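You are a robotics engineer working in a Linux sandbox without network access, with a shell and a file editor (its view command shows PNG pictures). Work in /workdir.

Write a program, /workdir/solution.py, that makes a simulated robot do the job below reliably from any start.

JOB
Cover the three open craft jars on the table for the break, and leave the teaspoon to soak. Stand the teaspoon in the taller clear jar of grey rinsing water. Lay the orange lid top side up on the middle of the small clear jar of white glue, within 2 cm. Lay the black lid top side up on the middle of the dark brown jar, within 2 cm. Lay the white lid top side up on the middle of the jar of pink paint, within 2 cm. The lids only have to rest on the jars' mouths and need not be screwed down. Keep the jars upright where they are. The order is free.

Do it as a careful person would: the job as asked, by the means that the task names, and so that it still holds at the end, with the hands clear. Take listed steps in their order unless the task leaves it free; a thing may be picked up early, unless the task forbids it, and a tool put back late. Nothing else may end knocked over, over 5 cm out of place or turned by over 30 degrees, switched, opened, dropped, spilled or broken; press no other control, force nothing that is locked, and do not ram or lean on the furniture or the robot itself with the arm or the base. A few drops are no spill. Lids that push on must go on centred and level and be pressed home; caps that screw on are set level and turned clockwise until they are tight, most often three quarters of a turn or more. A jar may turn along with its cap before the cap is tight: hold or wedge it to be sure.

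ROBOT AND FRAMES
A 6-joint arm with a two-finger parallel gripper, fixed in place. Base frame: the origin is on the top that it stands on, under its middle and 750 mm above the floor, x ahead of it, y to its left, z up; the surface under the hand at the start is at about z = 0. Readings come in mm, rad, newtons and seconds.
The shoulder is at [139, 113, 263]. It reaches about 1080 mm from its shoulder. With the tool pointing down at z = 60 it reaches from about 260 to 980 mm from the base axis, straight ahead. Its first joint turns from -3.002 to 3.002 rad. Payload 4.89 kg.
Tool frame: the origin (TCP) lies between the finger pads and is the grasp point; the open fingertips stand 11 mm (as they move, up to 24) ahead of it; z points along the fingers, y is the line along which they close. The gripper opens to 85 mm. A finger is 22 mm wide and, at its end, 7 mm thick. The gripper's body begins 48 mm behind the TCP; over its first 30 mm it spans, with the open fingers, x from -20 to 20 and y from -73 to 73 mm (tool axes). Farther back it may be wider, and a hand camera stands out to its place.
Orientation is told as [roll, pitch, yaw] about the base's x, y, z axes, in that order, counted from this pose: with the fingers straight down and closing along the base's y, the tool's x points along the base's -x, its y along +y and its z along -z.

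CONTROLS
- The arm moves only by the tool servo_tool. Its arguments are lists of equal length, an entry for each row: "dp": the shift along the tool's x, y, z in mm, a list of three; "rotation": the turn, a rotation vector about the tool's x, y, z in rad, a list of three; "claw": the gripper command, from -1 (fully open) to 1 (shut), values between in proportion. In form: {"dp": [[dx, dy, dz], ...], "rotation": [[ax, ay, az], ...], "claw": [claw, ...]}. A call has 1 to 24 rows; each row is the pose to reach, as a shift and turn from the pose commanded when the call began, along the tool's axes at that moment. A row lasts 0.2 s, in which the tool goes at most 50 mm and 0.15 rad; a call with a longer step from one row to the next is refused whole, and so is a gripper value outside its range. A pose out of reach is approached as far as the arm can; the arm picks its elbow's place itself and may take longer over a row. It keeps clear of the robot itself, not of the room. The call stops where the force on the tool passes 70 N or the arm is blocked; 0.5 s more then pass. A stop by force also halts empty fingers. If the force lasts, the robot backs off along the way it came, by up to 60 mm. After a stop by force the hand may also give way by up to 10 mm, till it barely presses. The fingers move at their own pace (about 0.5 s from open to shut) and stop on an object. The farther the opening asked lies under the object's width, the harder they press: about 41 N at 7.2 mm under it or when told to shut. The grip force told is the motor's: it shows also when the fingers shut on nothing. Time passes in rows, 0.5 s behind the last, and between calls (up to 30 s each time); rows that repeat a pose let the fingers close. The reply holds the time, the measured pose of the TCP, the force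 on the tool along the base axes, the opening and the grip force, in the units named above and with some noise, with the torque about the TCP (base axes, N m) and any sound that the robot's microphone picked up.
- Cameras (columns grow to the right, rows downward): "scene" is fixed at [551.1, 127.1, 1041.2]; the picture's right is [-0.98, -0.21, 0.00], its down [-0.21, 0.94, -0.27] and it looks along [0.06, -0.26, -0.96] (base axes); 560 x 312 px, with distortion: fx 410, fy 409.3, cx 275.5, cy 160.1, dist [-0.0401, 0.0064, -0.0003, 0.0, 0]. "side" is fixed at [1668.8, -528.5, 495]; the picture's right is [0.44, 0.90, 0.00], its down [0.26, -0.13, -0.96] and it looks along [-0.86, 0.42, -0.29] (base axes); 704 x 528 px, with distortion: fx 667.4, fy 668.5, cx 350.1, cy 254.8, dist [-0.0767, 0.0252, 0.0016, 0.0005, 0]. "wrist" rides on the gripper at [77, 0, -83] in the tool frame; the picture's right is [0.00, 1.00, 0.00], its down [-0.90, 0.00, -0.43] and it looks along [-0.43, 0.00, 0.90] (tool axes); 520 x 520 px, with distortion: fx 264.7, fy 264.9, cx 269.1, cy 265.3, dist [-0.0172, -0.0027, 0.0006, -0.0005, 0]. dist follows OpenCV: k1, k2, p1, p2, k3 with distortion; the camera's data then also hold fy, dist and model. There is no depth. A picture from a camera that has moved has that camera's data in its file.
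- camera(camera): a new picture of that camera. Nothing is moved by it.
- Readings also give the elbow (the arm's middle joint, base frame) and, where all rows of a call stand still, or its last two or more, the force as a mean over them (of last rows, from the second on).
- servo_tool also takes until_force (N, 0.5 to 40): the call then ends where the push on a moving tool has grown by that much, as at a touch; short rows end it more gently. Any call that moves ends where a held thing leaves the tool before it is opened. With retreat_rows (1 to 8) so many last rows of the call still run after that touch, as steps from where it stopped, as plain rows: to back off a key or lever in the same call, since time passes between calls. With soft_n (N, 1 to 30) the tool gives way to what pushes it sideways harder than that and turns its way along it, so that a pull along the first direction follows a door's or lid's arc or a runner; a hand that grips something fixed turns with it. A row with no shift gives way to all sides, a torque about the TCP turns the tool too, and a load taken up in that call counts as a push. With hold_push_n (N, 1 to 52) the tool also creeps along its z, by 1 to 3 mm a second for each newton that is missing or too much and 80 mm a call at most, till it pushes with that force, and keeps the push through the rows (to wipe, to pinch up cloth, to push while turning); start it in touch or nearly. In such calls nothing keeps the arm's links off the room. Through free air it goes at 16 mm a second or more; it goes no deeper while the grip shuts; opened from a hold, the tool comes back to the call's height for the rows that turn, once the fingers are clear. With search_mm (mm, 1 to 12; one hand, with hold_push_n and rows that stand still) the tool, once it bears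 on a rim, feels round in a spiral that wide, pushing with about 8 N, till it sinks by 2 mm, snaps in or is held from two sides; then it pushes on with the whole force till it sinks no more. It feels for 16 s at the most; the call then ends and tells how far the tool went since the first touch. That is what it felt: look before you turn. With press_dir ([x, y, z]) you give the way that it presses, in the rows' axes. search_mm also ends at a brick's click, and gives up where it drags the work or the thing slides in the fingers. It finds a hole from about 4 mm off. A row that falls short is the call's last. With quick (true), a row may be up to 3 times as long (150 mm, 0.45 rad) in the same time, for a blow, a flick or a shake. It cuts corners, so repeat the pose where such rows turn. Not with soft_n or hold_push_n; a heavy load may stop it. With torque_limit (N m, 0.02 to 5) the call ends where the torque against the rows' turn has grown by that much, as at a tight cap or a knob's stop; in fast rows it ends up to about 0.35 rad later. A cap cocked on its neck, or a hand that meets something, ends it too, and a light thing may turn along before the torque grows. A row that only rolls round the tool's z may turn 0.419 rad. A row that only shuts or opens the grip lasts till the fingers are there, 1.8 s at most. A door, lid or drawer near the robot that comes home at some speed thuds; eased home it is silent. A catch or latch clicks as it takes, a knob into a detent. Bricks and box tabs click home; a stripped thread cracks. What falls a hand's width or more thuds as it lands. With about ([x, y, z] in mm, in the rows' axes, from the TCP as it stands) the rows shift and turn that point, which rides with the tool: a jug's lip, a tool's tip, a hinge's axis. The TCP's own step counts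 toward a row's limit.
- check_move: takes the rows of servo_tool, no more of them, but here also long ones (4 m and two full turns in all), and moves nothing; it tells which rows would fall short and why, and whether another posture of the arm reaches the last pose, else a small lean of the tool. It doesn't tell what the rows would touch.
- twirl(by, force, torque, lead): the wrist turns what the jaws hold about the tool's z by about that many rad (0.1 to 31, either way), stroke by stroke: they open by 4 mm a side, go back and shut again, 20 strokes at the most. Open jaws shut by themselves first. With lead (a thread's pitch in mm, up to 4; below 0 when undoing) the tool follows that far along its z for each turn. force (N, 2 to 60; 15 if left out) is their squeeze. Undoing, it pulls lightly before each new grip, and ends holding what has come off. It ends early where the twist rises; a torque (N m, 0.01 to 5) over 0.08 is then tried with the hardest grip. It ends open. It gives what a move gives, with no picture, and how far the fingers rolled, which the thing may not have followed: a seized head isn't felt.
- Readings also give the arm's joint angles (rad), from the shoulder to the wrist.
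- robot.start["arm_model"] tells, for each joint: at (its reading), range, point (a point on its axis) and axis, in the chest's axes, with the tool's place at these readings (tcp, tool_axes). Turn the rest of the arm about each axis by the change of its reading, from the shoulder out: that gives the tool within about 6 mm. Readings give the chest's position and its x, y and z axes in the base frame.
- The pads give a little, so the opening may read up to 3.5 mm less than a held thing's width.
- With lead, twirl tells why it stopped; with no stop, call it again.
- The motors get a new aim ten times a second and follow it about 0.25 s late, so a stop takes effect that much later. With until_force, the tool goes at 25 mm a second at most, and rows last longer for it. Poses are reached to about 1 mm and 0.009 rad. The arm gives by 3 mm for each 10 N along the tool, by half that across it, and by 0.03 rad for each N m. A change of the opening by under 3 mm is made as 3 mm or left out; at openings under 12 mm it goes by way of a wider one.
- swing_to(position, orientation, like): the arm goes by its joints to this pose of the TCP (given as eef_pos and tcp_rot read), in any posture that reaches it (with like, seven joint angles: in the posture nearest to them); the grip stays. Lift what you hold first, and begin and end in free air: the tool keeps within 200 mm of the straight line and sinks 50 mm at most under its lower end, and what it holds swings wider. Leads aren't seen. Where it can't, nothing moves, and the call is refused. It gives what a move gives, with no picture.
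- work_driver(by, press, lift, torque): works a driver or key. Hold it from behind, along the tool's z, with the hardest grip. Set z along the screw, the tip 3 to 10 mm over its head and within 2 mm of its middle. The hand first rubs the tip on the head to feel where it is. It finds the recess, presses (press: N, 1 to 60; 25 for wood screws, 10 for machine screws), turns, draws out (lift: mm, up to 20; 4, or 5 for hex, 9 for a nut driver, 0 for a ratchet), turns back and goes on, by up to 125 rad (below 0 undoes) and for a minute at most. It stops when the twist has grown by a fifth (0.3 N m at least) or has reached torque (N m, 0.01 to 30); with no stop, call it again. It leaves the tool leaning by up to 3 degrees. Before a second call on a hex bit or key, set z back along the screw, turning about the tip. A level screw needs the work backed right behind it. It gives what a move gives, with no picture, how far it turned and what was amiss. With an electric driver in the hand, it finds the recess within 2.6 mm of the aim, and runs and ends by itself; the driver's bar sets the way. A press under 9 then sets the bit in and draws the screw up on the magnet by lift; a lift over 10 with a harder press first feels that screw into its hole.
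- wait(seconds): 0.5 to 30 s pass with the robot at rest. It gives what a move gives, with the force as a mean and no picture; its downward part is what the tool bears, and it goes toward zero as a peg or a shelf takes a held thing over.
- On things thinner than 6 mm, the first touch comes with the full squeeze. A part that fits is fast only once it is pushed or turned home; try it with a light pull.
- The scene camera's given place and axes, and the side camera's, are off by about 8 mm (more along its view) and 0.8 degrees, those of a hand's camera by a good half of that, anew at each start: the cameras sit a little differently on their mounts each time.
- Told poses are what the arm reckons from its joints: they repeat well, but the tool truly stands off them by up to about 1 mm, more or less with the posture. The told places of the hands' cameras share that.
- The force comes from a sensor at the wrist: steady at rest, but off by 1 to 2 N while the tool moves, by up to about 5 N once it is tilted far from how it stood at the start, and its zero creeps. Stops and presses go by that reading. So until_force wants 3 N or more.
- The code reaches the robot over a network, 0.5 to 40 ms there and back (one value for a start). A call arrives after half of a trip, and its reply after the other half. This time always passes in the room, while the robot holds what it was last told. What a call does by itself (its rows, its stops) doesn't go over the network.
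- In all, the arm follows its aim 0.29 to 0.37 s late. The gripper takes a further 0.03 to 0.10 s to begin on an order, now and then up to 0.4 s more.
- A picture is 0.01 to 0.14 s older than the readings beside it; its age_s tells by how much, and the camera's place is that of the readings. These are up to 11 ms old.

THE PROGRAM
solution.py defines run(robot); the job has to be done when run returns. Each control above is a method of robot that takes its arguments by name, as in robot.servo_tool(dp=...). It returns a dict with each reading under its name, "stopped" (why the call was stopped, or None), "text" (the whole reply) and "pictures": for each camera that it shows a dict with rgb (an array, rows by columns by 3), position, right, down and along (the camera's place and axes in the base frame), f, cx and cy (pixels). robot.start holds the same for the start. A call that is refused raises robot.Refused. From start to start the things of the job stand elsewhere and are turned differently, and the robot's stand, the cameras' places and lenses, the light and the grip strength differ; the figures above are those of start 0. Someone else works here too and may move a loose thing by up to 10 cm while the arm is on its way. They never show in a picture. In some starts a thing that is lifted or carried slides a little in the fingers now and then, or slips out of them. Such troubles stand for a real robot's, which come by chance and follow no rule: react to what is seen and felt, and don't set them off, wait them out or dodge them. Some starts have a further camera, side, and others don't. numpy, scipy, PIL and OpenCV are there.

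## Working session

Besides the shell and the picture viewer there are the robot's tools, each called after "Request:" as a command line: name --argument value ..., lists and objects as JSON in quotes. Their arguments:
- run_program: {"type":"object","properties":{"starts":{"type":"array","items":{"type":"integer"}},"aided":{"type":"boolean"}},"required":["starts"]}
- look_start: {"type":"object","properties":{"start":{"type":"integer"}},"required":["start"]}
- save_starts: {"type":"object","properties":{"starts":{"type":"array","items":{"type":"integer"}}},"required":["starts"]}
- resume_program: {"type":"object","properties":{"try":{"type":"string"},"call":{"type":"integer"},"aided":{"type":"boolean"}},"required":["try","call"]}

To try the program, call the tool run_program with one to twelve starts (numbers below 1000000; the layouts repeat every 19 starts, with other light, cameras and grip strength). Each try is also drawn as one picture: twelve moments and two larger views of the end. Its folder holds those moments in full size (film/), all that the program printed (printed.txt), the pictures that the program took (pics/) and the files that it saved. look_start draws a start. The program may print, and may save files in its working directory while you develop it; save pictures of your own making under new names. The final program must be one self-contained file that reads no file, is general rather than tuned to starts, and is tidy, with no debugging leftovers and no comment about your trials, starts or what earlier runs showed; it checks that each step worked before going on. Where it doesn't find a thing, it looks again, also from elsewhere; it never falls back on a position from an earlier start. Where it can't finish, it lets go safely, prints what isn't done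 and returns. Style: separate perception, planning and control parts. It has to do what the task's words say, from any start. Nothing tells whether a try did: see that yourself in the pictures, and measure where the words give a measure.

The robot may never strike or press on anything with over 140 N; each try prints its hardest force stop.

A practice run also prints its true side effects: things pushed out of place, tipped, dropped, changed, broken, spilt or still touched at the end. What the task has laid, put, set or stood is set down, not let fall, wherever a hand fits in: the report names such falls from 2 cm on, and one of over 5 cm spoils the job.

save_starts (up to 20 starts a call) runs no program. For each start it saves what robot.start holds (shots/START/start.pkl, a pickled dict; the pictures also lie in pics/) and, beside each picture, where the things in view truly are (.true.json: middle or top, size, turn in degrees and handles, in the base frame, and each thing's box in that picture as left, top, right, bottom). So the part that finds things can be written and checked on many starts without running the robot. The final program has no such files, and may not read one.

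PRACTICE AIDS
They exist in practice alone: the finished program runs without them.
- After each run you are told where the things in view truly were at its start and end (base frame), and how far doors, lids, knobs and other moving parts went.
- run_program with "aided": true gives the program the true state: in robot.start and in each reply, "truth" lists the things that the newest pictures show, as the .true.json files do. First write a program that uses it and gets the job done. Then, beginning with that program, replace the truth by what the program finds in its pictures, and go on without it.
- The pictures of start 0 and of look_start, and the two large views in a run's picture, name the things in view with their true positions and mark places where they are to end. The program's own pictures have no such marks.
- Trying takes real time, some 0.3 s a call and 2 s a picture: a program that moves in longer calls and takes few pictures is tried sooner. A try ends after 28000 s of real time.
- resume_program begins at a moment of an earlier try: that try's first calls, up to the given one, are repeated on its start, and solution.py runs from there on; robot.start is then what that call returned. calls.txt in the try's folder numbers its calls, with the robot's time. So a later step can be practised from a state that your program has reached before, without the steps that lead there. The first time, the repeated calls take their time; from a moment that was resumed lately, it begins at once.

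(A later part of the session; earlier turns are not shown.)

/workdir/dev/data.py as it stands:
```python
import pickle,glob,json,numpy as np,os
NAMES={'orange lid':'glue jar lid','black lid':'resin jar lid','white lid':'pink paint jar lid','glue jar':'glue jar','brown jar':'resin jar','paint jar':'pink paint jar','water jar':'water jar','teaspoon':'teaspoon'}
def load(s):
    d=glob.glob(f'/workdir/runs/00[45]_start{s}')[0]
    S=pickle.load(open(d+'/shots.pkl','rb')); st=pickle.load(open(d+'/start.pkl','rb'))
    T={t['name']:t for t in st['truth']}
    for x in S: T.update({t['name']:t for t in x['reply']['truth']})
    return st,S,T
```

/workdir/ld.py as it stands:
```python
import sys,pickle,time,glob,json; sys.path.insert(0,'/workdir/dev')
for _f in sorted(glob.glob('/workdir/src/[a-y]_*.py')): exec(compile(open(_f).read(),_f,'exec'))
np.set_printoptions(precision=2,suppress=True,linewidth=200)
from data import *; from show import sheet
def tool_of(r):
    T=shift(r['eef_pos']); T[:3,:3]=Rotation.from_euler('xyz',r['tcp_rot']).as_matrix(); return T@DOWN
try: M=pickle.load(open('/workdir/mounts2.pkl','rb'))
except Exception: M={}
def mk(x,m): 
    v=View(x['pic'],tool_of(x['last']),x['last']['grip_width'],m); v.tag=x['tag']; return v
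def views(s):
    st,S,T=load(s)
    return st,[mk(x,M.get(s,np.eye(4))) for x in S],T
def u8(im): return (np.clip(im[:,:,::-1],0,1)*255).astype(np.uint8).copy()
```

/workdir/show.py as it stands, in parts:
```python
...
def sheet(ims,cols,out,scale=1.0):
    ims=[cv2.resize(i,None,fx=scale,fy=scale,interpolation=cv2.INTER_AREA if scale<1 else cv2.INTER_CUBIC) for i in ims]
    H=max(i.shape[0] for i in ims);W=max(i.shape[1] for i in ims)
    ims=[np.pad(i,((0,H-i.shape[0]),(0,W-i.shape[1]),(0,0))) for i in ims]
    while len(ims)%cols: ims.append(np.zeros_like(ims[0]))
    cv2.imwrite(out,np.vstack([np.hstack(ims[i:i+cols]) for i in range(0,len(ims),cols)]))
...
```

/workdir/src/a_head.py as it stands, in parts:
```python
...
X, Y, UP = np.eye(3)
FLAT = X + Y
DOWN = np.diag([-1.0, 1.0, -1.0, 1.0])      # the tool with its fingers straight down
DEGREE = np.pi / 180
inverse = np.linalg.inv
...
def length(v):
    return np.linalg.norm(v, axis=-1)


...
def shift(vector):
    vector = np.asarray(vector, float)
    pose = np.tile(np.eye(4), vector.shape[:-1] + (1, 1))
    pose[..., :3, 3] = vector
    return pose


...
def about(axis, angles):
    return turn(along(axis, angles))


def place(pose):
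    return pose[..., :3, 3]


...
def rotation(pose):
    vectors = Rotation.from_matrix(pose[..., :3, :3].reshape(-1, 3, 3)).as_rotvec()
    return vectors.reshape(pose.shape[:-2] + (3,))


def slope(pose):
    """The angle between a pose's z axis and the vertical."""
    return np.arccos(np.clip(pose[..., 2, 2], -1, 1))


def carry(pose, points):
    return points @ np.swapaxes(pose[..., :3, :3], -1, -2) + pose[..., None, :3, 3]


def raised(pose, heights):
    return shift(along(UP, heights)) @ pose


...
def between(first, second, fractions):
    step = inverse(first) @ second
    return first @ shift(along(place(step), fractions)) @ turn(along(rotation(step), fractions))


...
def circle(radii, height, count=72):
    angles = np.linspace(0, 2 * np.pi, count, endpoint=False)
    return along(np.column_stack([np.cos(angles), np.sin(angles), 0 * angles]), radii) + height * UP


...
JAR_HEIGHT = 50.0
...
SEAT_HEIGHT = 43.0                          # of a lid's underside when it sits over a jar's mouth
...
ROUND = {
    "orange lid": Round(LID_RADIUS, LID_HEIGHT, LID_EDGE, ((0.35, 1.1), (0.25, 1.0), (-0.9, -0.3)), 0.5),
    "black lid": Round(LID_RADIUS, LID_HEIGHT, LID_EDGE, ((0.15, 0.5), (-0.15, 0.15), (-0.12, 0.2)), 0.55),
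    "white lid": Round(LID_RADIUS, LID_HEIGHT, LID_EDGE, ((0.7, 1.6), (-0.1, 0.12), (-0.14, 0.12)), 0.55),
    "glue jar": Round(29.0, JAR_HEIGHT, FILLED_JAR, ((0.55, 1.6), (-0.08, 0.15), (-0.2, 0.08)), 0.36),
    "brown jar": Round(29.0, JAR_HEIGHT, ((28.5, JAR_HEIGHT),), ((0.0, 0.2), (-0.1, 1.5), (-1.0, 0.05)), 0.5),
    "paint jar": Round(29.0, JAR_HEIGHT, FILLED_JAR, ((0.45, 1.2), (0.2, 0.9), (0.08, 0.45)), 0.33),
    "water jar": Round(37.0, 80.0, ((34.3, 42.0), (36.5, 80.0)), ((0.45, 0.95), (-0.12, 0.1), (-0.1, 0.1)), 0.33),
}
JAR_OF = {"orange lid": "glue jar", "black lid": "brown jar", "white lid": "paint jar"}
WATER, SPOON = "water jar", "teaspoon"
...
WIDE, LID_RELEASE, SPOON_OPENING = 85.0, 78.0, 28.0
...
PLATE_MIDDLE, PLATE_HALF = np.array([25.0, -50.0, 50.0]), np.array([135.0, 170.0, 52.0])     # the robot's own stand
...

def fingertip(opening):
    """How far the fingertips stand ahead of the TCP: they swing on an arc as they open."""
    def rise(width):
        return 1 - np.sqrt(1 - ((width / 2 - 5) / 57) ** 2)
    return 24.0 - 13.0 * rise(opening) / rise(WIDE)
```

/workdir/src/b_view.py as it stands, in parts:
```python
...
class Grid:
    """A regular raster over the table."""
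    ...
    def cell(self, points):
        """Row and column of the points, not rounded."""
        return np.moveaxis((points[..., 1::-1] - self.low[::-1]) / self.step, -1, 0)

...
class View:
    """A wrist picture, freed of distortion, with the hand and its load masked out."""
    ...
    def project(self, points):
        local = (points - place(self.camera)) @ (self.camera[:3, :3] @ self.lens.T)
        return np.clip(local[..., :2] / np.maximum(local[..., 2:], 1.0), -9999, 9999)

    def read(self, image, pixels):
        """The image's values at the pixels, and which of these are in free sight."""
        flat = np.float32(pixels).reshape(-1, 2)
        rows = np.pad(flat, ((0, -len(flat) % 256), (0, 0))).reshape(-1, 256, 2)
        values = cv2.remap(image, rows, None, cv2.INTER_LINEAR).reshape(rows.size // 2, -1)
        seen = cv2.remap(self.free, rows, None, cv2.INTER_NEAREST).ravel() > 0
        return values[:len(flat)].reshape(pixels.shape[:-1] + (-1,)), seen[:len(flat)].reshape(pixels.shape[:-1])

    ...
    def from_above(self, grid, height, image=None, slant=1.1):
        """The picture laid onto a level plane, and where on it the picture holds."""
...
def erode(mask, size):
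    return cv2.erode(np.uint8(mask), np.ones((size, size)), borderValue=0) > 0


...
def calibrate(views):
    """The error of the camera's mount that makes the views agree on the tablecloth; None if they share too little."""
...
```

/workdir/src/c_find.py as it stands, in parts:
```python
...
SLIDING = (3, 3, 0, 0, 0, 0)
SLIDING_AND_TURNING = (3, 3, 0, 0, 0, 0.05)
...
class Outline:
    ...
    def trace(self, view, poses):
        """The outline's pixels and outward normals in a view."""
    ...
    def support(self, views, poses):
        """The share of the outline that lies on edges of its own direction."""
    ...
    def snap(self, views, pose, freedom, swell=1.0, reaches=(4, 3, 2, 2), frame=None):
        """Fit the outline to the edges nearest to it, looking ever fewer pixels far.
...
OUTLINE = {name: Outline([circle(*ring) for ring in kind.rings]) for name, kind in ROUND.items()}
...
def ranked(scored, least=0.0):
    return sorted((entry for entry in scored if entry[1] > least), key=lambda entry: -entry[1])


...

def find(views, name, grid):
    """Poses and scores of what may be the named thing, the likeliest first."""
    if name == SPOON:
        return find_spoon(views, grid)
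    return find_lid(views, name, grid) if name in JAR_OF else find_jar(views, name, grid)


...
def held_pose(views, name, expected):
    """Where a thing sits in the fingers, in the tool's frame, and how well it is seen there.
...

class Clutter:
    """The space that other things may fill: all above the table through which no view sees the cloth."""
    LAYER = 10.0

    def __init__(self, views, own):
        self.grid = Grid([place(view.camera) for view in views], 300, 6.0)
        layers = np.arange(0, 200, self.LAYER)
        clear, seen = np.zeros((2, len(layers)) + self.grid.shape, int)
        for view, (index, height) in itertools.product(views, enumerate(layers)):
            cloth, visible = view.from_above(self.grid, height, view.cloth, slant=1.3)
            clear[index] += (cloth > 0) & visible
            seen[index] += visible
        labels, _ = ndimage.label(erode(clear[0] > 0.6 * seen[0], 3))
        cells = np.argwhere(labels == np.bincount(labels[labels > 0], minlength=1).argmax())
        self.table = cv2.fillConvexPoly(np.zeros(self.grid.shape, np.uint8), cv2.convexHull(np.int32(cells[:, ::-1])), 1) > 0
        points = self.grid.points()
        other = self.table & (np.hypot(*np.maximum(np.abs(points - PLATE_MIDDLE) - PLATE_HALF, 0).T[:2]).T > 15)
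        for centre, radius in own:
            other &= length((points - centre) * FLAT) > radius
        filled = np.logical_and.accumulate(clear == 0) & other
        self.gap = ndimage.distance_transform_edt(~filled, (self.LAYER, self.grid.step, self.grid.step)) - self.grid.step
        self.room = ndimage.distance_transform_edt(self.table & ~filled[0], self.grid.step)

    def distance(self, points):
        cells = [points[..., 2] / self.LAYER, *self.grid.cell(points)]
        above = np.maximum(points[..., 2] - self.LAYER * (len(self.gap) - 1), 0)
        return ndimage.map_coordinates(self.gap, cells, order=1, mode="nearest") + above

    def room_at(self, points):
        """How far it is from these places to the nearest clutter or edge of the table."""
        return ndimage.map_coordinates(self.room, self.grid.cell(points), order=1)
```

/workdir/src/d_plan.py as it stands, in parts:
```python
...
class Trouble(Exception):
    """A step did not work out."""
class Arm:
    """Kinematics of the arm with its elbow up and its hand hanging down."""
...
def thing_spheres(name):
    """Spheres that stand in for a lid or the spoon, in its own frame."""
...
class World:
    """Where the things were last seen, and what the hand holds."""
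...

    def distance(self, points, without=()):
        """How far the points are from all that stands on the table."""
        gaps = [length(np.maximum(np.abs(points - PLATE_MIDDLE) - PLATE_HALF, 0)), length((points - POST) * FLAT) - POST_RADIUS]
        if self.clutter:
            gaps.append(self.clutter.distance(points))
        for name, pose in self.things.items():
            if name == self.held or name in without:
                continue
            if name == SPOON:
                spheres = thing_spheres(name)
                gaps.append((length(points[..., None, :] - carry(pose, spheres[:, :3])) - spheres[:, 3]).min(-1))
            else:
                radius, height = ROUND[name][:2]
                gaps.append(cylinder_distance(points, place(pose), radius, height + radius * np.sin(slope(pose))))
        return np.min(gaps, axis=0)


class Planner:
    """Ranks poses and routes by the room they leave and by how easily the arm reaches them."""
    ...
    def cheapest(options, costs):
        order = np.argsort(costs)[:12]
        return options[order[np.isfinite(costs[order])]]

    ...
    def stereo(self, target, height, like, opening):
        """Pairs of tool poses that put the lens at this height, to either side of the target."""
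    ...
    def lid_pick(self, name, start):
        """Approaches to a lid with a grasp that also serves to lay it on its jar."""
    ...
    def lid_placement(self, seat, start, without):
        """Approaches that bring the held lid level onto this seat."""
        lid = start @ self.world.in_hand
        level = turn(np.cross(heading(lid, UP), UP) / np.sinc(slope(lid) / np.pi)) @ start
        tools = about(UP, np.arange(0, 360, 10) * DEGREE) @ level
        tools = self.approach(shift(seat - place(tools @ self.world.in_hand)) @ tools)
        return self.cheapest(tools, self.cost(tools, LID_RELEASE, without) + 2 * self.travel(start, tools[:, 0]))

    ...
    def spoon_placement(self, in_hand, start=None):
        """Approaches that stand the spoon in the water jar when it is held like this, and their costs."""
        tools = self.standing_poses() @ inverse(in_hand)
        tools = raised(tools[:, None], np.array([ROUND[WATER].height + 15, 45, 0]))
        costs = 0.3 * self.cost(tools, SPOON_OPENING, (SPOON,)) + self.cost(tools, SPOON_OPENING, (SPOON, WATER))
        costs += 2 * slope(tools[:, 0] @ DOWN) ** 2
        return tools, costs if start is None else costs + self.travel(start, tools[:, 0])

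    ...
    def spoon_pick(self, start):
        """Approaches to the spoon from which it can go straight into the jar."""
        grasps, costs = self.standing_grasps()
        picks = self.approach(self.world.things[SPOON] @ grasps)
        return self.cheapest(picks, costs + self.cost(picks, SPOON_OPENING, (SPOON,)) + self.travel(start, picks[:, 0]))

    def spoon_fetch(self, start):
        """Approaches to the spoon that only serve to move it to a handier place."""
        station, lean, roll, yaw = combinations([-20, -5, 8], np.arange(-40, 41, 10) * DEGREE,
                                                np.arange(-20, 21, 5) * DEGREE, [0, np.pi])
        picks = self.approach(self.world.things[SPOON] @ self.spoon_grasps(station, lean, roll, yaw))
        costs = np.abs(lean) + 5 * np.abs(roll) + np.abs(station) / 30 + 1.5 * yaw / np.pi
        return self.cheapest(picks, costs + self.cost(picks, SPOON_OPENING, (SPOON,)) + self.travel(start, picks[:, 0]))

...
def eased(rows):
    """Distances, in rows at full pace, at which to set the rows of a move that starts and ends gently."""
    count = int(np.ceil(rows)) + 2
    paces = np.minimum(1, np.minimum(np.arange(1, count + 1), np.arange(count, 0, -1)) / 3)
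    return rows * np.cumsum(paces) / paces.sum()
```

View /workdir/view/s.png

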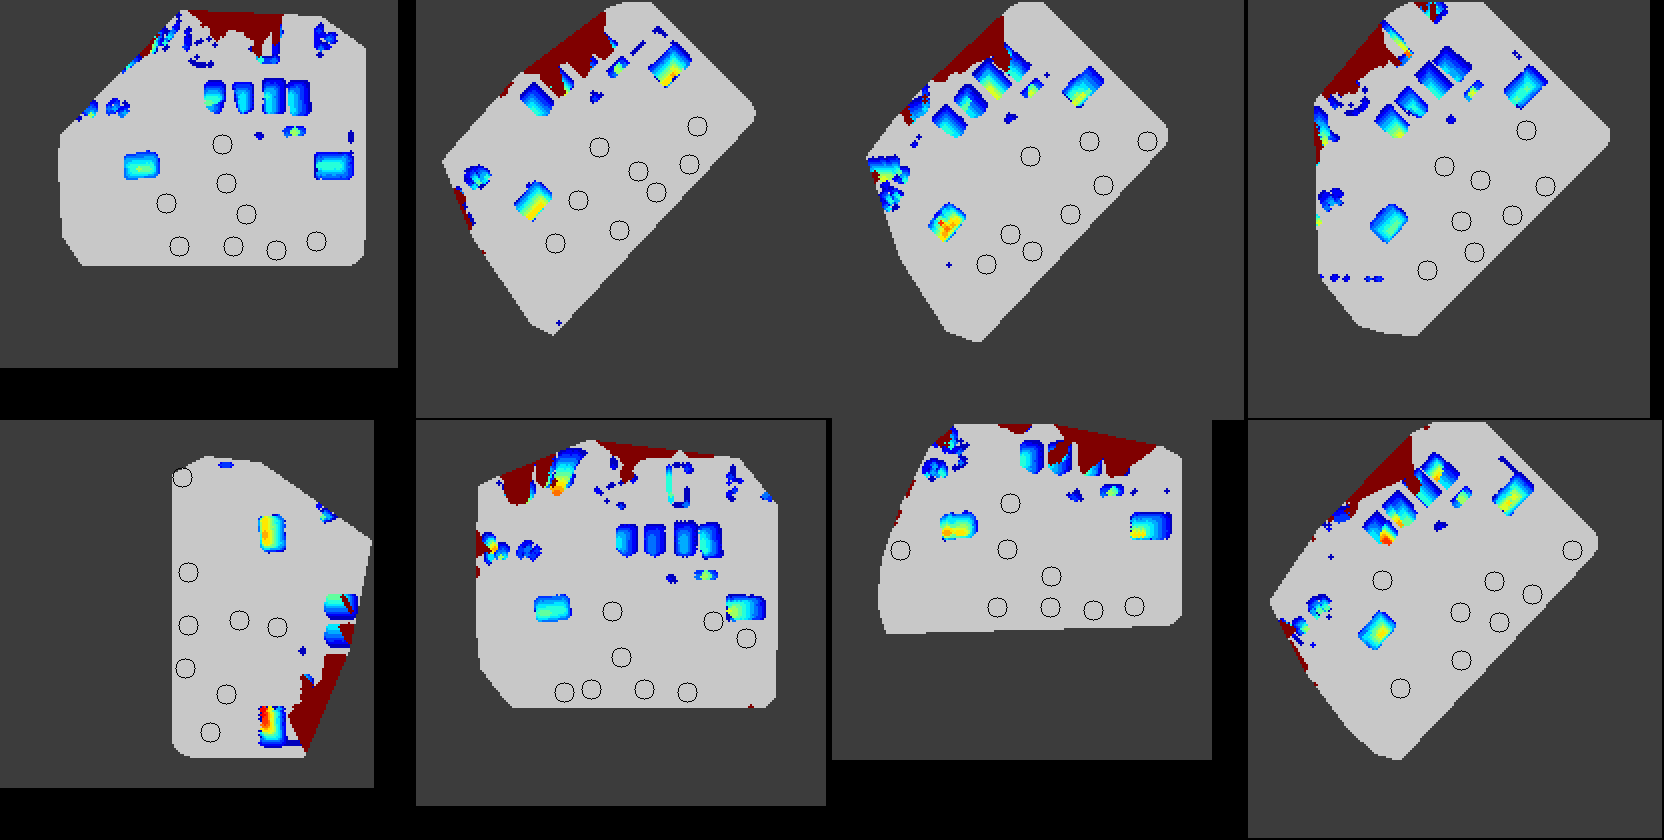

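```bash
cd /workdir && python3 - <<'EOF'
p='src/c_find.py'; s=open(p).read()
i=s.index('class Clutter:')
s=s[:i]+'''class Clutter:
    """The space that other things may fill: all above the table through which no view has seen the cloth."""
    LAYER, LAYERS = 10.0, 20

    def __init__(self, views, own):
        """own holds the middles and radii of places taken by things that are tracked by themselves."""
        self.grid = Grid([place(view.camera) for view in views], 300, 6.0)
        cloth, seen = np.sum([self.cloth_at(view, 0.0) for view in views], axis=0)
        labels, _ = ndimage.label(erode(cloth > 0.6 * seen, 3))
        cells = np.argwhere(labels == np.bincount(labels[labels > 0], minlength=1).argmax())
        self.table = cv2.fillConvexPoly(np.zeros(self.grid.shape, np.uint8), cv2.convexHull(np.int32(cells[:, ::-1])), 1) > 0
        points = self.grid.points()
        other = self.table & (plate_distance(points) > 15)
        for centre, radius in own:
            other &= length((points - centre) * FLAT) > radius
        self.filled = np.tile(other, (self.LAYERS, 1, 1))
        self.carve(views)

    def cloth_at(self, view, height):
        cloth, seen = view.from_above(self.grid, height, view.cloth, slant=1.3)
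        return (cloth > 0) & seen, seen

    def carve(self, views):
        for view, layer in itertools.product(views, range(self.LAYERS)):
            self.filled[layer] &= ~self.cloth_at(view, layer * self.LAYER)[0]
        self.filled = np.logical_and.accumulate(self.filled)
        self.gap = ndimage.distance_transform_edt(~self.filled, (self.LAYER, self.grid.step, self.grid.step)) - self.grid.step
        self.room = ndimage.distance_transform_edt(self.table & ~self.filled[0], self.grid.step)

    def distance(self, points):
        cells = [points[..., 2] / self.LAYER, *self.grid.cell(points)]
        above = np.maximum(points[..., 2] - self.LAYER * (self.LAYERS - 1), 0)
        return ndimage.map_coordinates(self.gap, cells, order=1, mode="nearest") + above

    def room_at(self, points):
        """How far it is from these places to the nearest clutter or edge of the table."""
        return ndimage.map_coordinates(self.room, self.grid.cell(points), order=1)

'''
open(p,'w').write(s)
p='src/a_head.py'; s=open(p).read()
s=s.replace('''def fingertip(''','''def plate_distance(points):
    return length(np.maximum(np.abs(points - PLATE_MIDDLE) - PLATE_HALF, 0))


def fingertip(''')
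open(p,'w').write(s)
p='src/d_plan.py'; s=open(p).read()
s=s.replace("length(np.maximum(np.abs(points - PLATE_MIDDLE) - PLATE_HALF, 0))","plate_distance(points)")
s=s.replace('''    def distance(self, points, without=()):''','''    def footprints(self):
        """Middles and radii of the places that the known things take on the table."""
        for name, pose in self.things.items():
            if name == SPOON:
                yield from ((centre, 30.0) for centre in carry(pose, thing_spheres(name)[:, :3]))
            else:
                yield place(pose), ROUND[name].radius + 20

    def distance(self, points, without=()):''')
open(p,'w').write(s)
EOF
cat > src/e_control.py <<'EOF'

# ----------------------------------------------------------------------------
# Control: the hand
# ----------------------------------------------------------------------------

class Hand:
    """Moves the tool and the gripper, and keeps the newest readings."""
    MOST_ROWS = 24

    def __init__(self, robot):
        self.robot, self.reading = robot, robot.start
        self.commanded = self.tool
        self.asked = self.opening

    @property
    def tool(self):
        roll, pitch, yaw = self.reading["tcp_rot"]
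        return shift(self.reading["eef_pos"]) @ about(UP, yaw) @ about(Y, pitch) @ about(X, roll) @ DOWN

    @property
    def opening(self):
        return self.reading["grip_width"]

    @property
    def holding(self):
        return self.opening > self.asked + 2 and self.reading["grasp_force"] > 5

    def rows(self, poses):
        steps = inverse(self.commanded) @ poses
        return {"dp": place(steps).tolist(), "rotation": rotation(steps).tolist(),
                "claw": [float(np.clip(1 - 2 * self.asked / WIDE, -1, 1))] * len(poses)}

    def reaches(self, poses):
        return not self.robot.check_move(**self.rows(poses)).get("would fall short")

    def follow(self, poses, **options):
        """Go through the poses, a row each.  Returns why the robot stopped early, if it did."""
        for part in np.array_split(poses, -(-len(poses) // self.MOST_ROWS)):
            self.reading = self.robot.servo_tool(**self.rows(part), **options)
            astray = length(place(self.tool) - place(part[-1])) > 3
            if self.reading["stopped"] or astray:
                LOG('follow', self.reading['text'][:330], place(self.tool) - place(part[-1]))  #DEV
                self.commanded = self.tool
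                return self.reading["stopped"] or "the arm fell short"
            self.commanded = between(part[-1], self.tool, 0.3)
        return None

    def straight(self, goal, pace=25.0, **options):
        step = inverse(self.commanded) @ goal
        rows = max(length(place(step)) / pace, length(rotation(step)) / 0.1, 1e-3)
        return self.follow(between(self.commanded, goal, eased(rows) / rows), **options)

    def feel(self, goal, force=4.0, pace=4.0):
        """Go slowly towards the goal, and stop at a touch.  Returns why it stopped early, if it did."""
        rows = int(length(place(goal) - place(self.commanded)) / pace) + 1
        return self.follow(between(self.commanded, goal, np.arange(1, rows + 1) / rows), until_force=force)

    def grip(self, opening):
        self.asked = opening
        self.reading = self.robot.servo_tool(**self.rows(np.array([self.commanded] * 2)))

    def picture(self):
        return self.robot.camera(camera="wrist")["pictures"]["wrist"]


# ----------------------------------------------------------------------------
# Control: the job
# ----------------------------------------------------------------------------

class Job:
    ATTEMPTS = 6
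    CLOSE, FAR = 215.0, 340.0       # heights of the lens for a close look and for a look around

    def __init__(self, robot):
        self.hand, self.world = Hand(robot), World()
        self.planner = Planner(Arm(robot.start), self.world)
        self.mount = np.eye(4)
        scene = robot.start["pictures"]["scene"]
        position, direction = np.array(scene["position"]), np.array(scene["along"])
        self.aim = position - direction * position[2] / direction[2]

    # Moving

    def check(self, stopped=None):
        """Raise if the held thing is gone or a move was cut short."""
        world = self.world
        if world.held and not self.hand.holding:
            name, world.held = world.held, None
            pose = self.hand.tool @ world.in_hand
            world.things[name] = shift(place(pose) * FLAT)
            raise Trouble(f"the {name} slipped out of the fingers")
        if stopped:
            raise Trouble(stopped)

    def go(self, goal):
        self.check(self.hand.follow(self.planner.route(self.hand.commanded, goal, self.hand.opening)))

    def go_to_first(self, options, purpose):
        """Go to the start of the first sequence of poses that the robot can follow, and return that sequence."""
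        for poses in options:
            try:
                route = self.planner.route(self.hand.commanded, poses[0], self.hand.opening)
            except Trouble:
                continue
            if self.hand.reaches(np.concatenate([route[::len(route) // 12 + 1], poses])):
                self.check(self.hand.follow(route))
                return poses
            LOG('cannot reach', purpose)  #DEV
        raise Trouble(f"no way to {purpose}")

    def rise(self):
        """Lift the hand straight out from among the things."""
        tool = self.hand.commanded
        if tool[2, 3] < Planner.HOVER - 5:
            self.check(self.hand.straight(raised(tool, Planner.HOVER - tool[2, 3])))

    # Looking

    def look(self):
        world = self.world
        load = None
        if world.held in JAR_OF:
            load = carry(world.in_hand, OUTLINE[world.held].points * 1.06)
        return View(self.hand.picture(), self.hand.tool, self.hand.opening, self.mount, load)

    def look_at(self, target, height, like=None):
        """Two views of a place, from either side."""
        like = self.hand.commanded if like is None else like
        pairs = self.planner.stereo(target, height, like, self.hand.opening)
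        nearer_first = np.argsort(length(place(pairs) - place(self.hand.tool)), -1)
        pair = self.go_to_first(np.take_along_axis(pairs, nearer_first[..., None, None], 1), "look closely")
        views = [self.look()]
        self.go(pair[1])
        views.append(self.look())
        self.world.clutter.carve(views)
        return views

    def survey(self, swing=0.0):
        views = []
        for tool in self.planner.survey(self.aim, swing):
            if self.hand.reaches(tool[None]):
                self.go(tool)
                views.append(self.look())
        return views, Grid([place(view.camera) for view in views] or self.aim, 250, 1.5)

    def take_stock(self):
        """Look over the whole table, calibrate the camera on it and note where everything stands."""
        self.hand.grip(WIDE)
        views, grid = self.survey()
        mount = calibrate(views)
        if mount is None:
            raise Trouble("too little of the table is in view")
        self.mount = mount
        for name in [*ROUND, SPOON]:
            for pose, score in self.candidates(views, name, grid)[:1]:
                self.world.things[name] = pose
                NOTE('survey', name, pose, score)  #DEV
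        self.world.clutter = Clutter(views, self.world.footprints())

    def candidates(self, views, name, grid):
        """Poses and scores of what may be the named thing, leaving out the places of its look-alikes."""
        others = [place(pose) for other, pose in self.world.things.items()
                  if other not in (name, SPOON, self.world.held) and name not in JAR_OF]
        return [(pose, score) for pose, score in find(views, name, grid)
                if score > 0.8 * sure(name) and all(length((place(pose) - other) * FLAT) > 30 for other in others)]

    def guesses(self, name):
        """Places where a thing may be: where it was last, then whatever ever wider looks turn up."""
        if name in self.world.things:
            last = place(self.world.things[name])
            yield last
            found = self.candidates(self.look_at(last, self.FAR), name, Grid(last, 300, 1.5))
            yield from (place(pose) for pose, _ in found[:2])
        for swing in (0.0, 0.5, -0.5):
            views, grid = self.survey(swing)
            yield from (place(pose) for pose, _ in self.candidates(views, name, grid)[:3])

    def locate(self, name, like=None):
        """Measure a thing's pose from close by, and return the views that show it."""
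        top = 10.0 if name == SPOON else ROUND[name].height
        for guess in self.guesses(name):
            for _ in range(3):
                views = self.look_at(guess + top * UP, self.CLOSE + 0.6 * guess[2] + max(top - JAR_HEIGHT, 0), like)
                found = ranked(self.candidates(views, name, Grid(guess, 170, 1.5)), sure(name))
                LOG('found', name, [(place(p), round(float(s), 2)) for p, s in found[:3]])  #DEV
                if not found:
                    break
                self.world.things[name] = pose = found[0][0]
                NOTE('close', name, pose, found[0][1])  #DEV
                centred, guess = length((place(pose) - guess) * FLAT) < 25, place(pose)
                if centred:
                    return views
        raise Trouble(f"the {name} is nowhere to be seen")

    def confirm(self, name, view):
        """Check in one more view that a thing is still where it was measured."""
        pose, outline = self.world.things[name], OUTLINE[name]
        now = outline.snap([view], pose, SLIDING_AND_TURNING if name == SPOON else SLIDING, swell=0.5)
        NOTE('confirm', name, now, outline.support([view], now))  #DEV
        if outline.support([view], now) < 0.75 * sure(name):
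            raise Trouble(f"the {name} has been moved")

    def measure_load(self, views):
        world = self.world
        before = world.in_hand  #DEV
        world.in_hand, score = held_pose(views, world.held, world.in_hand)
        LOG('in hand change', place(world.in_hand) - place(before), rotation(world.in_hand @ inverse(before)) / DEGREE)  #DEV
        NOTE('held', world.held, self.hand.tool @ world.in_hand, score)  #DEV

    # Taking and leaving

    def pick(self, name, options, opening, squeeze, widths):
        hand, world = self.hand, self.world
        hand.grip(opening)
        grasp = self.go_to_first(options, f"grasp the {name}")[-1]
        self.check(hand.straight(raised(grasp, 45)))
        self.confirm(name, self.look())
        if hand.feel(grasp, force=6.0) and hand.tool[2, 3] > grasp[2, 3] + 2.5:
            raise Trouble(f"the fingers met something above the {name}")
        hand.grip(squeeze)
        LOG('grip', name, hand.opening, hand.reading['grasp_force'], place(hand.tool) - place(grasp), hand.reading['wrist_force'])  #DEV
        if not (hand.holding and widths[0] < hand.opening < widths[1]):
            hand.grip(opening)
            raise Trouble(f"the fingers missed the {name}")
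        in_hand = inverse(hand.tool) @ world.things[name]
        world.held, world.in_hand = name, shift(-Y * in_hand[1, 3]) @ in_hand
        self.rise()

    def release(self, opening):
        world = self.world
        world.things[world.held], world.held = self.hand.tool @ world.in_hand, None
        self.hand.grip(opening)

    def set_aside(self):
        """Lay the held thing on a free part of the table."""
        hand = self.hand
        opening = SPOON_OPENING if self.world.held == SPOON else WIDE
        down = self.go_to_first(self.planner.set_aside(hand.commanded, opening), "set it down")[-1]
        self.check(hand.straight(raised(down, 25)))
        hand.feel(raised(down, -6))
        self.check()
        self.release(opening)
        self.rise()

    # The lids

    def is_covering(self, name):
        lid, jar = self.world.things[name], self.world.things.get(JAR_OF[name])
        return (jar is not None and length((place(lid) - place(jar)) * FLAT) < 10
                and abs(lid[2, 3] - SEAT_HEIGHT) < 4 and slope(lid) < 6 * DEGREE)

    def lay_lid(self, name):
        """Lower the held lid onto its jar.  Returns whether it sank over the rim."""
        hand, world, jar = self.hand, self.world, JAR_OF[name]

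        def placements():
            return self.planner.lid_placement(place(world.things[jar]) + SEAT_HEIGHT * UP, hand.commanded, (jar,))

        planned = placements() if jar in world.things else []
        self.measure_load(self.locate(jar, like=planned[0, 0] if len(planned) else None))
        seated = self.go_to_first(placements(), f"reach the {jar}")[-1]
        self.check(hand.straight(raised(seated, 14)))
        self.measure_load([self.look()])
        seated = shift(place(world.things[jar]) + SEAT_HEIGHT * UP - place(seated @ world.in_hand)) @ seated
        for _ in range(2):
            touched = hand.feel(raised(seated, -4), pace=2.5)
            self.check()
            LOG('SEAT', name, bool(touched), place(hand.tool) - place(seated), hand.reading['wrist_force'], hand.reading['wrist_torque'])  #DEV
            if touched and hand.tool[2, 3] < seated[2, 3] + 2.5:
                return True
        self.rise()
        return False

    def cover(self, name):
        """One go at laying a lid on its jar; returns whether the jar is then seen to be covered."""
        if self.world.held is None:
            self.locate(name)
            if self.is_covering(name):
                return True
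            self.pick(name, self.planner.lid_pick(name, self.hand.commanded), WIDE, 52.0, (58, 68))
        if not any(self.lay_lid(name) for _ in range(3)):
            raise Trouble(f"the {name} does not settle on its jar")
        self.release(LID_RELEASE)
        self.rise()
        self.locate(name)
        return self.is_covering(name)

    # The spoon

    def soak(self, name):
        hand, world, planner = self.hand, self.world, self.planner
        self.locate(SPOON)
        picks = planner.spoon_pick(hand.commanded)
        if not len(picks):
            self.pick(SPOON, planner.spoon_fetch(hand.commanded), SPOON_OPENING, 0.0, (2, 13))
            self.set_aside()
            return False
        self.pick(SPOON, picks, SPOON_OPENING, 0.0, (2, 13))
        self.measure_load(self.locate(WATER))
        standing = self.go_to_first(planner.cheapest(*planner.spoon_placement(world.in_hand, hand.commanded)), "reach the water jar")[-1]
        view = self.look()
        self.confirm(WATER, view)
        self.measure_load([view])
        self.check(hand.straight(raised(standing, 60)))
        touched = hand.feel(raised(standing, -10), force=3.0)
        self.check()
        LOG('STAND', touched, place(hand.tool) - place(standing))  #DEV
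        self.look()  #DEV
        self.release(SPOON_OPENING)
        hand.straight(raised(hand.commanded @ shift(-40 * UP), 40))
        del world.things[SPOON]
        self.look_at(place(world.things[WATER]) + 60 * UP, 290)
        return True

    def finish(self, step, name):
        for _ in range(self.ATTEMPTS):
            try:
                if step(name):
                    return True
            except Trouble as trouble:
                print(f"{name}: {trouble}")
                self.look()  #DEV
                if self.world.held:
                    self.rise()
                    self.set_aside()
                self.rise()
        return False

    def do(self):
        self.take_stock()
        for name in JAR_OF:
            LOG('RESULT', name, self.finish(self.cover, name))  #DEV
        LOG('RESULT', SPOON, self.finish(self.soak, SPOON))  #DEV


def run(robot):
    robot = SPY(robot)  #DEV
    Job(robot).do()
EOF
cat >> src/c_find.py <<'EOF'
EOF
python3 - <<'EOF'
p='/workdir/src/c_find.py'; s=open(p).read()
s=s.replace('''def find(views, name, grid):''','''def sure(name):
    """The score from which a find is believed."""
    return 0.55 if name == SPOON else ROUND[name].sure


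def find(views, name, grid):''')
open(p,'w').write(s)
p='/workdir/src/a_head.py'; s=open(p).read()
s=s.replace('(-0.9, -0.3)), 0.5)','(-0.9, -0.3)), 0.7)').replace('(-0.12, 0.2)), 0.55)','(-0.12, 0.2)), 0.75)').replace('(-0.14, 0.12)), 0.55)','(-0.14, 0.12)), 0.75)').replace('(-0.2, 0.08)), 0.36)','(-0.2, 0.08)), 0.42)').replace('(-1.0, 0.05)), 0.5)','(-1.0, 0.05)), 0.65)').replace('(0.08, 0.45)), 0.33)','(0.08, 0.45)), 0.4)').replace('(-0.1, 0.1)), 0.33)','(-0.1, 0.1)), 0.42)')
open(p,'w').write(s)
EOF
cat > src/z_dev.py <<'EOF'

import pickle, time, traceback
np.set_printoptions(precision=1, suppress=True, linewidth=250)
TRUE = {'orange lid':'glue jar lid','black lid':'resin jar lid','white lid':'pink paint jar lid','glue jar':'glue jar','brown jar':'resin jar','paint jar':'pink paint jar','water jar':'water jar','teaspoon':'teaspoon'}
STATE = dict(t=0, n=0, truth={}, shots=[], last=None, lines=[], job=None, calls=0)
def LOG(*a):
    import io; f=io.StringIO(); print(f"[{STATE['t']:.0f}s c{STATE['calls']} p{STATE['n']-1}]", *a, file=f); STATE['lines'].append(f.getvalue())
def NOTE(tag, name, pose, score):
    t = STATE['truth'].get(TRUE[name]); mid = place(pose @ shift(UP * (7 if name == SPOON else ROUND[name].height / 2)))
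    LOG(tag, name, mid, f'slope {slope(pose)/DEGREE:.1f} score {score:.2f}', *(() if t is None else ('ERR', mid - t['centre'], 'tilt', t.get('tilt'))))
class SPY:
    def __init__(s, robot): s.robot = robot; s.start = robot.start; s.Refused = robot.Refused; STATE['last'] = robot.start
    def __getattr__(s, k):
        def call(**kw):
            r = getattr(s.robot, k)(**kw); STATE['calls'] += 1
            if 'eef_pos' in r: STATE['t'] = r['t']; STATE['last'] = r
            if r.get('sound') or 'sound' in r['text']: LOG('SOUND', r['text'][-200:])
            for t in r.get('truth') or []:
                o = STATE['truth'].get(t['name']); STATE['truth'][t['name']] = t; j = STATE['job']
                if o and np.abs(np.subtract(o['centre'], t['centre'])).max() > 3 and t['name'] != TRUE.get(j.world.held): LOG('TRUTH moved', t['name'], o['centre'], t)
            if k == 'camera':
                STATE['n'] += 1; j = STATE['job']; p = dict(r['pictures']['wrist']); p['rgb'] = cv2.imencode('.png', p['rgb'])[1]
                STATE['shots'].append(dict(pic=p, tool=j.hand.tool, opening=j.hand.opening, held=j.world.held, in_hand=j.world.in_hand, things=dict(j.world.things), truth=dict(STATE['truth']), t=STATE['t']))
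            return r
        return call
_init = Job.__init__
def _new(s, robot): STATE['job'] = s; _init(s, robot)
Job.__init__ = _new
_print = print
def print(*a, **k):
    if 'file' in k: return _print(*a, **k)
    LOG('PRINT', *a); _print(*a, **k)
_run = run
def run(robot):
    t = time.process_time()
    try: _run(robot)
    except Exception: LOG('CRASH', traceback.format_exc()); _print(traceback.format_exc()[-700:])
    LOG('END cpu', round(time.process_time() - t))
    open('log.txt', 'w').write(''.join(STATE['lines']))
    pickle.dump(dict(shots=STATE['shots'], mount=STATE['job'].mount, start={k: v for k, v in robot.start.items()}), open('dev.pkl', 'wb'))
EOF
cat > build.sh <<'EOF'
#!/bin/bash
cd /workdir
if [ "$1" = final ]; then cat src/[a-y]_*.py | grep -v '#DEV' > solution.py; else cat src/[a-z]_*.py > solution.py; fi
python3 -c "import ast;ast.parse(open('solution.py').read())" && wc -l solution.py
EOF
chmod +x build.sh; ./build.sh; df -h /workdir | tail -1; du -sh runs
```

```text
1393 solution.py
/dev/vda        252G  2.1G   80G   3% /
590M	runs
```

Request:
run_program --starts '[0]' --aided true

```text
start 0: the program ran to its end; ended at 336 s after 351 calls; force stops 0; side effects: none; picture: runs/006_start0/film.png
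truly, at the start (base frame, mm): teaspoon middle [921.0, 55.0, 7.0], turned -77.0 degrees; water jar middle [638.0, -237.0, 40.0], turned -169.0 degrees; glue jar lid middle [670.0, 70.0, 7.0], turned 90.0 degrees; glue jar middle [471.0, -61.0, 25.0], turned 20.0 degrees; resin jar lid middle [510.0, 70.0, 7.0], turned 90.0 degrees; resin jar middle [710.0, -26.0, 25.0], turned -23.0 degrees; pink paint jar lid middle [800.0, 80.0, 7.0], turned 90.0 degrees; pink paint jar middle [650.0, -119.0, 25.0], turned 18.0 degrees; sponge middle [390.0, -175.0, 16.0]; sequin sachet middle [337.0, -328.0, 10.0], turned 87.0 degrees; stopper middle [305.0, -322.0, 10.0], turned -147.0 degrees; steel dish middle [321.0, -342.0, 6.0], turned 90.0 degrees; glitter tube middle [313.0, -343.0, 8.0], turned -147.0 degrees; foam brush middle [229.0, -307.0, 13.0], turned 106.0 degrees; plywood plaque middle [610.0, -379.0, 3.0], turned 90.0 degrees; foam brush middle [201.0, -326.0, 15.0], turned 94.0 degrees
truly, at the end (base frame, mm): teaspoon middle [921.0, 55.0, 7.0], turned -77.0 degrees; water jar middle [638.0, -237.0, 40.0], turned -169.0 degrees; glue jar lid middle [471.0, -61.0, 50.0], turned 41.0 degrees; glue jar middle [471.0, -61.0, 25.0], turned 20.0 degrees; resin jar lid middle [711.0, -25.0, 50.0], turned 90.0 degrees; resin jar middle [711.0, -25.0, 25.0], turned -23.0 degrees; pink paint jar lid middle [651.0, -119.0, 50.0], turned 81.0 degrees; pink paint jar middle [651.0, -119.0, 25.0], turned 18.0 degrees; ink pad middle [965.0, -209.0, 8.0], turned -180.0 degrees; rubber stamp middle [850.0, -275.0, 39.0], turned -180.0 degrees
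truly, parts that move: wheel plate turns from 0 (shut) to 360 (open) degrees: -0 at the start, -0 to -0 on the way, -0 at the end; punch lever turns from 0 (shut) to 18 (open) degrees: -0 at the start, -0 to -0 on the way, -0 at the end; glue trigger slides from 0 (shut) to 10 (open) mm: -0 at the start, -0 to -0 on the way, -0 at the end; hot glue stick slides from 0 (shut) to 40 (open) mm: 0 at the start, 0 to 0 on the way, 0 at the end
orange lid: the orange lid does not settle on its jar
orange lid: the orange lid does not settle on its jar
teaspoon: no way to grasp the teaspoon
teaspoon: no way to grasp the teaspoon
teaspoon: no way to grasp the teaspoon
teaspoon: no way to grasp the teaspoon
teaspoon: no way to grasp the teaspoon
teaspoon: no way to grasp the teaspoon
```

```bash
cd /workdir; wc -l src/*; grep -v "found\|TRUTH" runs/006_start0/log.txt | cut -c1-260 | head -90; tail -12 runs/006_start0/log.txt | cut -c1-250
```

```text
  173 src/a_head.py
  194 src/b_view.py
  322 src/c_find.py
  326 src/d_plan.py
  338 src/e_control.py
   40 src/z_dev.py
 1393 total
[34s c34 p10] survey orange lid [669.3  72.    7. ] slope 0.0 score 0.91 ERR [-0.7  2.   0. ] tilt 0
[34s c34 p10] survey black lid [509.3  71.5   7. ] slope 0.0 score 0.96 ERR [-0.7  1.5  0. ] tilt 0
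[34s c34 p10] survey white lid [800.3  82.5  11. ] slope 11.7 score 0.80 ERR [0.3 2.5 4. ] tilt 0
[34s c34 p10] survey glue jar [470.9 -59.5  25. ] slope 0.0 score 0.58 ERR [-0.1  1.5  0. ] tilt 0
[34s c34 p10] survey brown jar [709.5 -23.7  25. ] slope 0.0 score 0.95 ERR [-0.5  2.3  0. ] tilt 0
[34s c34 p10] survey paint jar [ 650.5 -116.6   25. ] slope 0.0 score 0.50 ERR [0.5 2.4 0. ] tilt 0
[34s c34 p10] survey water jar [ 637.5 -235.2   40. ] slope 0.0 score 0.51 ERR [-0.5  1.8  0. ] tilt 0
[34s c34 p10] survey teaspoon [919.3  56.5   7. ] slope 0.0 score 0.73 ERR [-1.7  1.5  0. ] tilt 0
[48s c39 p12] close orange lid [670.1  72.2   7. ] slope 0.0 score 0.90 ERR [0.1 2.2 0. ] tilt 0
[52s c44 p13] confirm orange lid [670.2  72.7   7. ] slope 0.0 score 0.92 ERR [0.2 2.7 0. ] tilt 0
[56s c46 p13] grip orange lid 63.1 40.6 [ 0.4 -0.2  0.3] [0.1, -0.1, 1.2]
[63s c52 p15] close glue jar [472.  -59.2  25. ] slope 0.0 score 0.68 ERR [1.  1.8 0. ] tilt 0
[63s c52 p15] in hand change [-1.8 -0.6  1.7] [ 0.3  0.  -0. ]
[63s c52 p15] held orange lid [ 436.9 -134.8  117.1] slope 0.1 score 0.91 ERR [-1.1  1.2 -1.9] tilt 1
[66s c56 p16] in hand change [ 0.7 -0.  -0.7] [ 0.  -0.3  0. ]
[66s c56 p16] held orange lid [472.4 -58.8  65. ] slope 0.6 score 0.85 ERR [-0.6  1.2 -1. ] tilt 1
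[68s c57 p16] follow t: 68.3
eef_pos: [473.5, -59.0, 69.4]
tcp_rot: [0.005, -0.005, -2.531]
wrist_force: [0.6, -0.6, 0.7]
wrist_torque: [0.07, 0.09, -0.02]
grip_width: 63.1
grasp_force: 40.5
joint angles: [-0.464, 0.314, 0.0, 2.395, 2.712, 1.578, 2.066]
elbow: [181.1, -53.0, 667.0]
joints allow a turn about the tool's z of: [0.873, -5.061]
chest pos [0.3 0.  9.1]
[68s c57 p16] SEAT orange lid True [0.3 0.  5.1] [0.6, -0.6, 0.7] [0.07, 0.09, -0.02]
[69s c58 p16] follow t: 69.3
eef_pos: [473.6, -59.2, 69.0]
tcp_rot: [0.007, -0.007, -2.531]
wrist_force: [0.9, -0.6, 0.4]
wrist_torque: [0.07, 0.12, 0.0]
grip_width: 63.1
grasp_force: 40.8
joint angles: [-0.463, 0.316, 0.0, 2.395, 2.714, 1.58, 2.068]
elbow: [181.1, -53.0, 667.0]
joints allow a turn about the tool's z of: [0.873, -5.061]
chest positi [ 0.4 -0.2  8.7]
[69s c58 p16] SEAT orange lid True [ 0.4 -0.2  4.7] [0.9, -0.6, 0.4] [0.07, 0.12, 0.0]
[74s c64 p18] close glue jar [472.4 -59.6  25. ] slope 0.0 score 0.68 ERR [1.4 1.4 0. ] tilt 0
[74s c64 p18] in hand change [-0.6 -0.   0.1] [ 0.2 -0.9  0. ]
[74s c64 p18] held orange lid [395.  -29.2 117.5] slope 1.2 score 0.90 ERR [-1.   0.8 -1.5] tilt 2
[78s c68 p19] in hand change [ 0.6  0.1 -0.5] [-0.   0.6 -0. ]
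[78s c68 p19] held orange lid [473.  -59.1  65.2] slope 0.6 score 0.87 ERR [-0.   0.9 -0.8] tilt 1
[80s c69 p19] follow t: 79.9
eef_pos: [473.6, -59.5, 69.5]
tcp_rot: [0.007, 0.019, -2.794]
wrist_force: [0.2, 0.4, 0.8]
wrist_torque: [-0.05, 0.04, -0.01]
grip_width: 63.1
grasp_force: 41.0
joint angles: [-0.475, 0.312, 0.0, 2.409, 2.74, 1.56, 2.318]
elbow: [178.9, -53.9, 667.3]
joints allow a turn about the tool's z of: [0.698, -5.236]
chest positi [0.5 0.3 9.6]
[80s c69 p19] SEAT orange lid True [0.5 0.3 5.6] [0.2, 0.4, 0.8] [-0.05, 0.04, -0.01]
[81s c70 p19] follow t: 80.9
eef_pos: [473.6, -59.7, 68.8]
tcp_rot: [0.007, 0.019, -2.794]
wrist_force: [-0.1, -0.6, 0.5]
wrist_torque: [0.09, -0.01, 0.01]
grip_width: 63.1
grasp_force: 40.6
joint angles: [-0.476, 0.314, 0.0, 2.41, 2.742, 1.56, 2.318]
elbow: [180.0, -53.9, 667.1]
joints allow a turn about the tool's z of: [0.698, -5.236]
chest posit [0.5 0.1 8.9]
[81s c70 p19] SEAT orange lid True [0.5 0.1 4.9] [-0.1, -0.6, 0.5] [0.09, -0.01, 0.01]
[86s c76 p21] close glue jar [471.6 -60.2  25. ] slope 0.0 score 0.69 ERR [0.6 0.8 0. ] tilt 0
[86s c76 p21] in hand change [-0.6 -0.1  0. ] [ 0.3 -1.2  0. ]
[86s c76 p21] held orange lid [405.3 -10.3 118. ] slope 1.9 score 0.92 ERR [-0.7  0.7 -1. ] tilt 3
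[90s c80 p22] in hand change [-0.3 -0.1  1. ] [ 0.  -1.5  0. ]
[90s c80 p22] held orange lid [471.2 -60.   62.7] slope 1.2 score 0.87 ERR [-0.8  1.  -2.3] tilt 1
[91s c81 p22] follow t: 91.3
eef_pos: [472.6, -60.6, 69.1]
tcp_rot: [0.011, 0.033, -3.056]
wrist_force: [0.6, -0.5, 1.6]
wrist_torque: [0.07, 0.11, 0.01]
grip_width: 63.1
grasp_force: 40.8
joint angles: [-0.478, 0.312, 0.0, 2.421, 2.766, 1.562, 2.576]
elbow: [179.1, -53.9, 667.8]
joints allow a turn about the tool's z of: [0.349, -5.585]
chest posit [-0.3  0.   8.1]
[91s c81 p22] SEAT orange lid True [-0.3  0.   4.1] [0.6, -0.5, 1.6] [0.07, 0.11, 0.01]
[92s c82 p22] follow t: 92.4
eef_pos: [472.5, -60.6, 69.1]
tcp_rot: [0.011, 0.033, -3.056]
wrist_force: [0.8, 0.1, 1.6]
[332s c342 p87] TRUTH moved mount card [865.0, -380.0, 1.0] {'name': 'mount card', 'centre': [790.0, -385.0, 1.0], 'size': [60.0, 100.0, 1.0], 'yaw': -180.0, 'tilt': 0, 'foot_top_z': [0.0, 1.0]}
[332s c343 p87] TRUTH moved mount card [790.0, -385.0, 1.0] {'name': 'mount card', 'centre': [865.0, -380.0, 1.0], 'size': [60.0, 100.0, 1.0], 'yaw': 174.0, 'tilt': 0, 'foot_top_z': [0.0, 1.0]}
[332s c343 p87] TRUTH moved mount card [865.0, -380.0, 1.0] {'name': 'mount card', 'centre': [790.0, -385.0, 1.0], 'size': [60.0, 100.0, 1.0], 'yaw': -180.0, 'tilt': 0, 'foot_top_z': [0.0, 1.0]}
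[333s c345 p89] found teaspoon [(array([921. ,  57.3,   0. ]), 0.76), (array([921. ,  57.2,   0. ]), 0.76)]
[333s c345 p89] close teaspoon [921.   57.3   7. ] slope 0.0 score 0.76 ERR [0.  2.3 0. ] tilt 0
[335s c347 p89] cannot reach grasp the teaspoon
[335s c348 p89] cannot reach grasp the teaspoon
[335s c349 p89] cannot reach grasp the teaspoon
[335s c350 p89] cannot reach grasp the teaspoon
[335s c350 p89] PRINT teaspoon: no way to grasp the teaspoon
[335s c351 p90] RESULT teaspoon False
[335s c351 p90] END cpu 30
```

```bash
cd /workdir; cat >> ld.py <<'EOF'
TRUE=NAMES
def devrun(d):
    D=pickle.load(open(f'/workdir/runs/{d}/dev.pkl','rb')); return D
def dview(D,i,mask=False):
    x=D['shots'][i]; p=dict(x['pic']); p['rgb']=cv2.imdecode(p['rgb'],1)
    load=carry(x['in_hand'],OUTLINE[x['held']].points*1.06) if mask and x['held'] in JAR_OF else None
    return View(p,x['tool'],x['opening'],D['mount'],load)
def zoom(v,items,centre,half=90,k=3,gamma=1):
    im=cv2.resize(u8(v.rgb**gamma),None,fx=k,fy=k,interpolation=cv2.INTER_CUBIC)
    for (o,p),col in zip(items,[(0,255,0),(0,0,255),(255,255,0)]):
        px,_=o.trace(v,p)
        for q in px: cv2.circle(im,tuple(np.int32(np.rint((q+.5)*k-.5)).tolist()),1,col,-1)
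    im=np.pad(im,((half*k,)*2,(half*k,)*2,(0,0))); u,w=np.int32(np.clip(v.project(centre),0,519)*k)
    return im[w:w+2*half*k,u:u+2*half*k]
EOF
cat > t8.py <<'EOF'
from ld import *
D=devrun('006_start0'); S=D['shots']; ims=[]
print([(i,s['held']) for i,s in enumerate(S) if s['held']][:60])
L=OUTLINE['white lid']
v=dview(D,13); p=S[13]['things']['orange lid']; ims.append(zoom(v,[(L,p)],place(p),80,4))
v=dview(D,14); p=S[14]['tool']@S[14]['in_hand']; ims.append(zoom(v,[(L,p)],place(p)+7*UP,80,4))
i=[i for i,s in enumerate(S) if s['held']=='white lid'][0]
v=dview(D,i); p=S[i]['tool']@S[i]['in_hand']; ims.append(zoom(v,[(L,p)],place(p)+7*UP,80,4))
for i in (14,15): v=dview(D,i); p=S[16]['things']['glue jar']; ims.append(zoom(v,[(OUTLINE['glue jar'],p)],place(p)+30*UP,64,5))
v=dview(D,16); ims.append(zoom(v,[(OUTLINE['glue jar'],p)],place(p)+30*UP,80,4))
sheet(ims,3,'view/s.png')
EOF
python3 t8.py; grep "SEAT\|in hand" runs/006_start0/log.txt | tail -14
```

```text
[(14, 'orange lid'), (15, 'orange lid'), (16, 'orange lid'), (17, 'orange lid'), (18, 'orange lid'), (19, 'orange lid'), (20, 'orange lid'), (21, 'orange lid'), (22, 'orange lid'), (23, 'orange lid'), (27, 'orange lid'), (28, 'orange lid'), (29, 'orange lid'), (30, 'orange lid'), (31, 'orange lid'), (32, 'orange lid'), (33, 'orange lid'), (34, 'orange lid'), (35, 'orange lid'), (36, 'orange lid'), (40, 'orange lid'), (41, 'orange lid'), (42, 'orange lid'), (43, 'orange lid'), (44, 'orange lid'), (45, 'orange lid'), (46, 'orange lid'), (47, 'orange lid'), (48, 'orange lid'), (54, 'black lid'), (55, 'black lid'), (56, 'black lid'), (57, 'black lid'), (58, 'black lid'), (59, 'black lid'), (60, 'black lid'), (61, 'black lid'), (62, 'black lid'), (68, 'white lid'), (69, 'white lid'), (70, 'white lid')]
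[234s c219 p55] in hand change [-1.5 -0.5  1.7] [-0.1  0.6  0. ]
[238s c223 p56] in hand change [0.  0.1 0.6] [-0.1 -1.7 -0. ]
[240s c224 p56] SEAT black lid True [0.2 0.1 4.2] [0.7, -0.6, 1.9] [0.1, 0.06, 0.0]
[241s c225 p56] SEAT black lid True [0.2 0.1 4.2] [1.2, -0.5, 1.7] [0.06, 0.13, 0.01]
[246s c231 p58] in hand change [-0.2 -0.1 -0.4] [-0.2  1.3 -0. ]
[249s c235 p59] in hand change [0.1 0.  0.7] [-0. -2. -0.]
[251s c236 p59] SEAT black lid True [ 0.2 -0.2  4.2] [-0.1, -0.5, 1.0] [0.06, 0.0, 0.01]
[252s c237 p59] SEAT black lid True [ 0.2 -0.2  4.2] [0.2, -0.6, 0.9] [0.07, 0.02, -0.01]
[257s c243 p61] in hand change [ 0.1  0.2 -1. ] [-0.1  2.2 -0. ]
[261s c247 p62] in hand change [ 0.  -0.   0.9] [-0.  -3.9 -0. ]
[263s c248 p62] SEAT black lid True [ 0.1  0.6 -2.8] [0.3, 0.0, 0.7] [-0.01, 0.02, 0.0]
[288s c273 p69] in hand change [-1.  -0.5  1.2] [-0.2 -0.3 -0. ]
[292s c277 p70] in hand change [ 0.1 -0.1  0.4] [-0.  -0.4 -0. ]
[295s c278 p70] SEAT white lid True [ 0.3 -0.5 -1.9] [1.0, -0.3, 1.0] [0.04, 0.14, 0.01]
```

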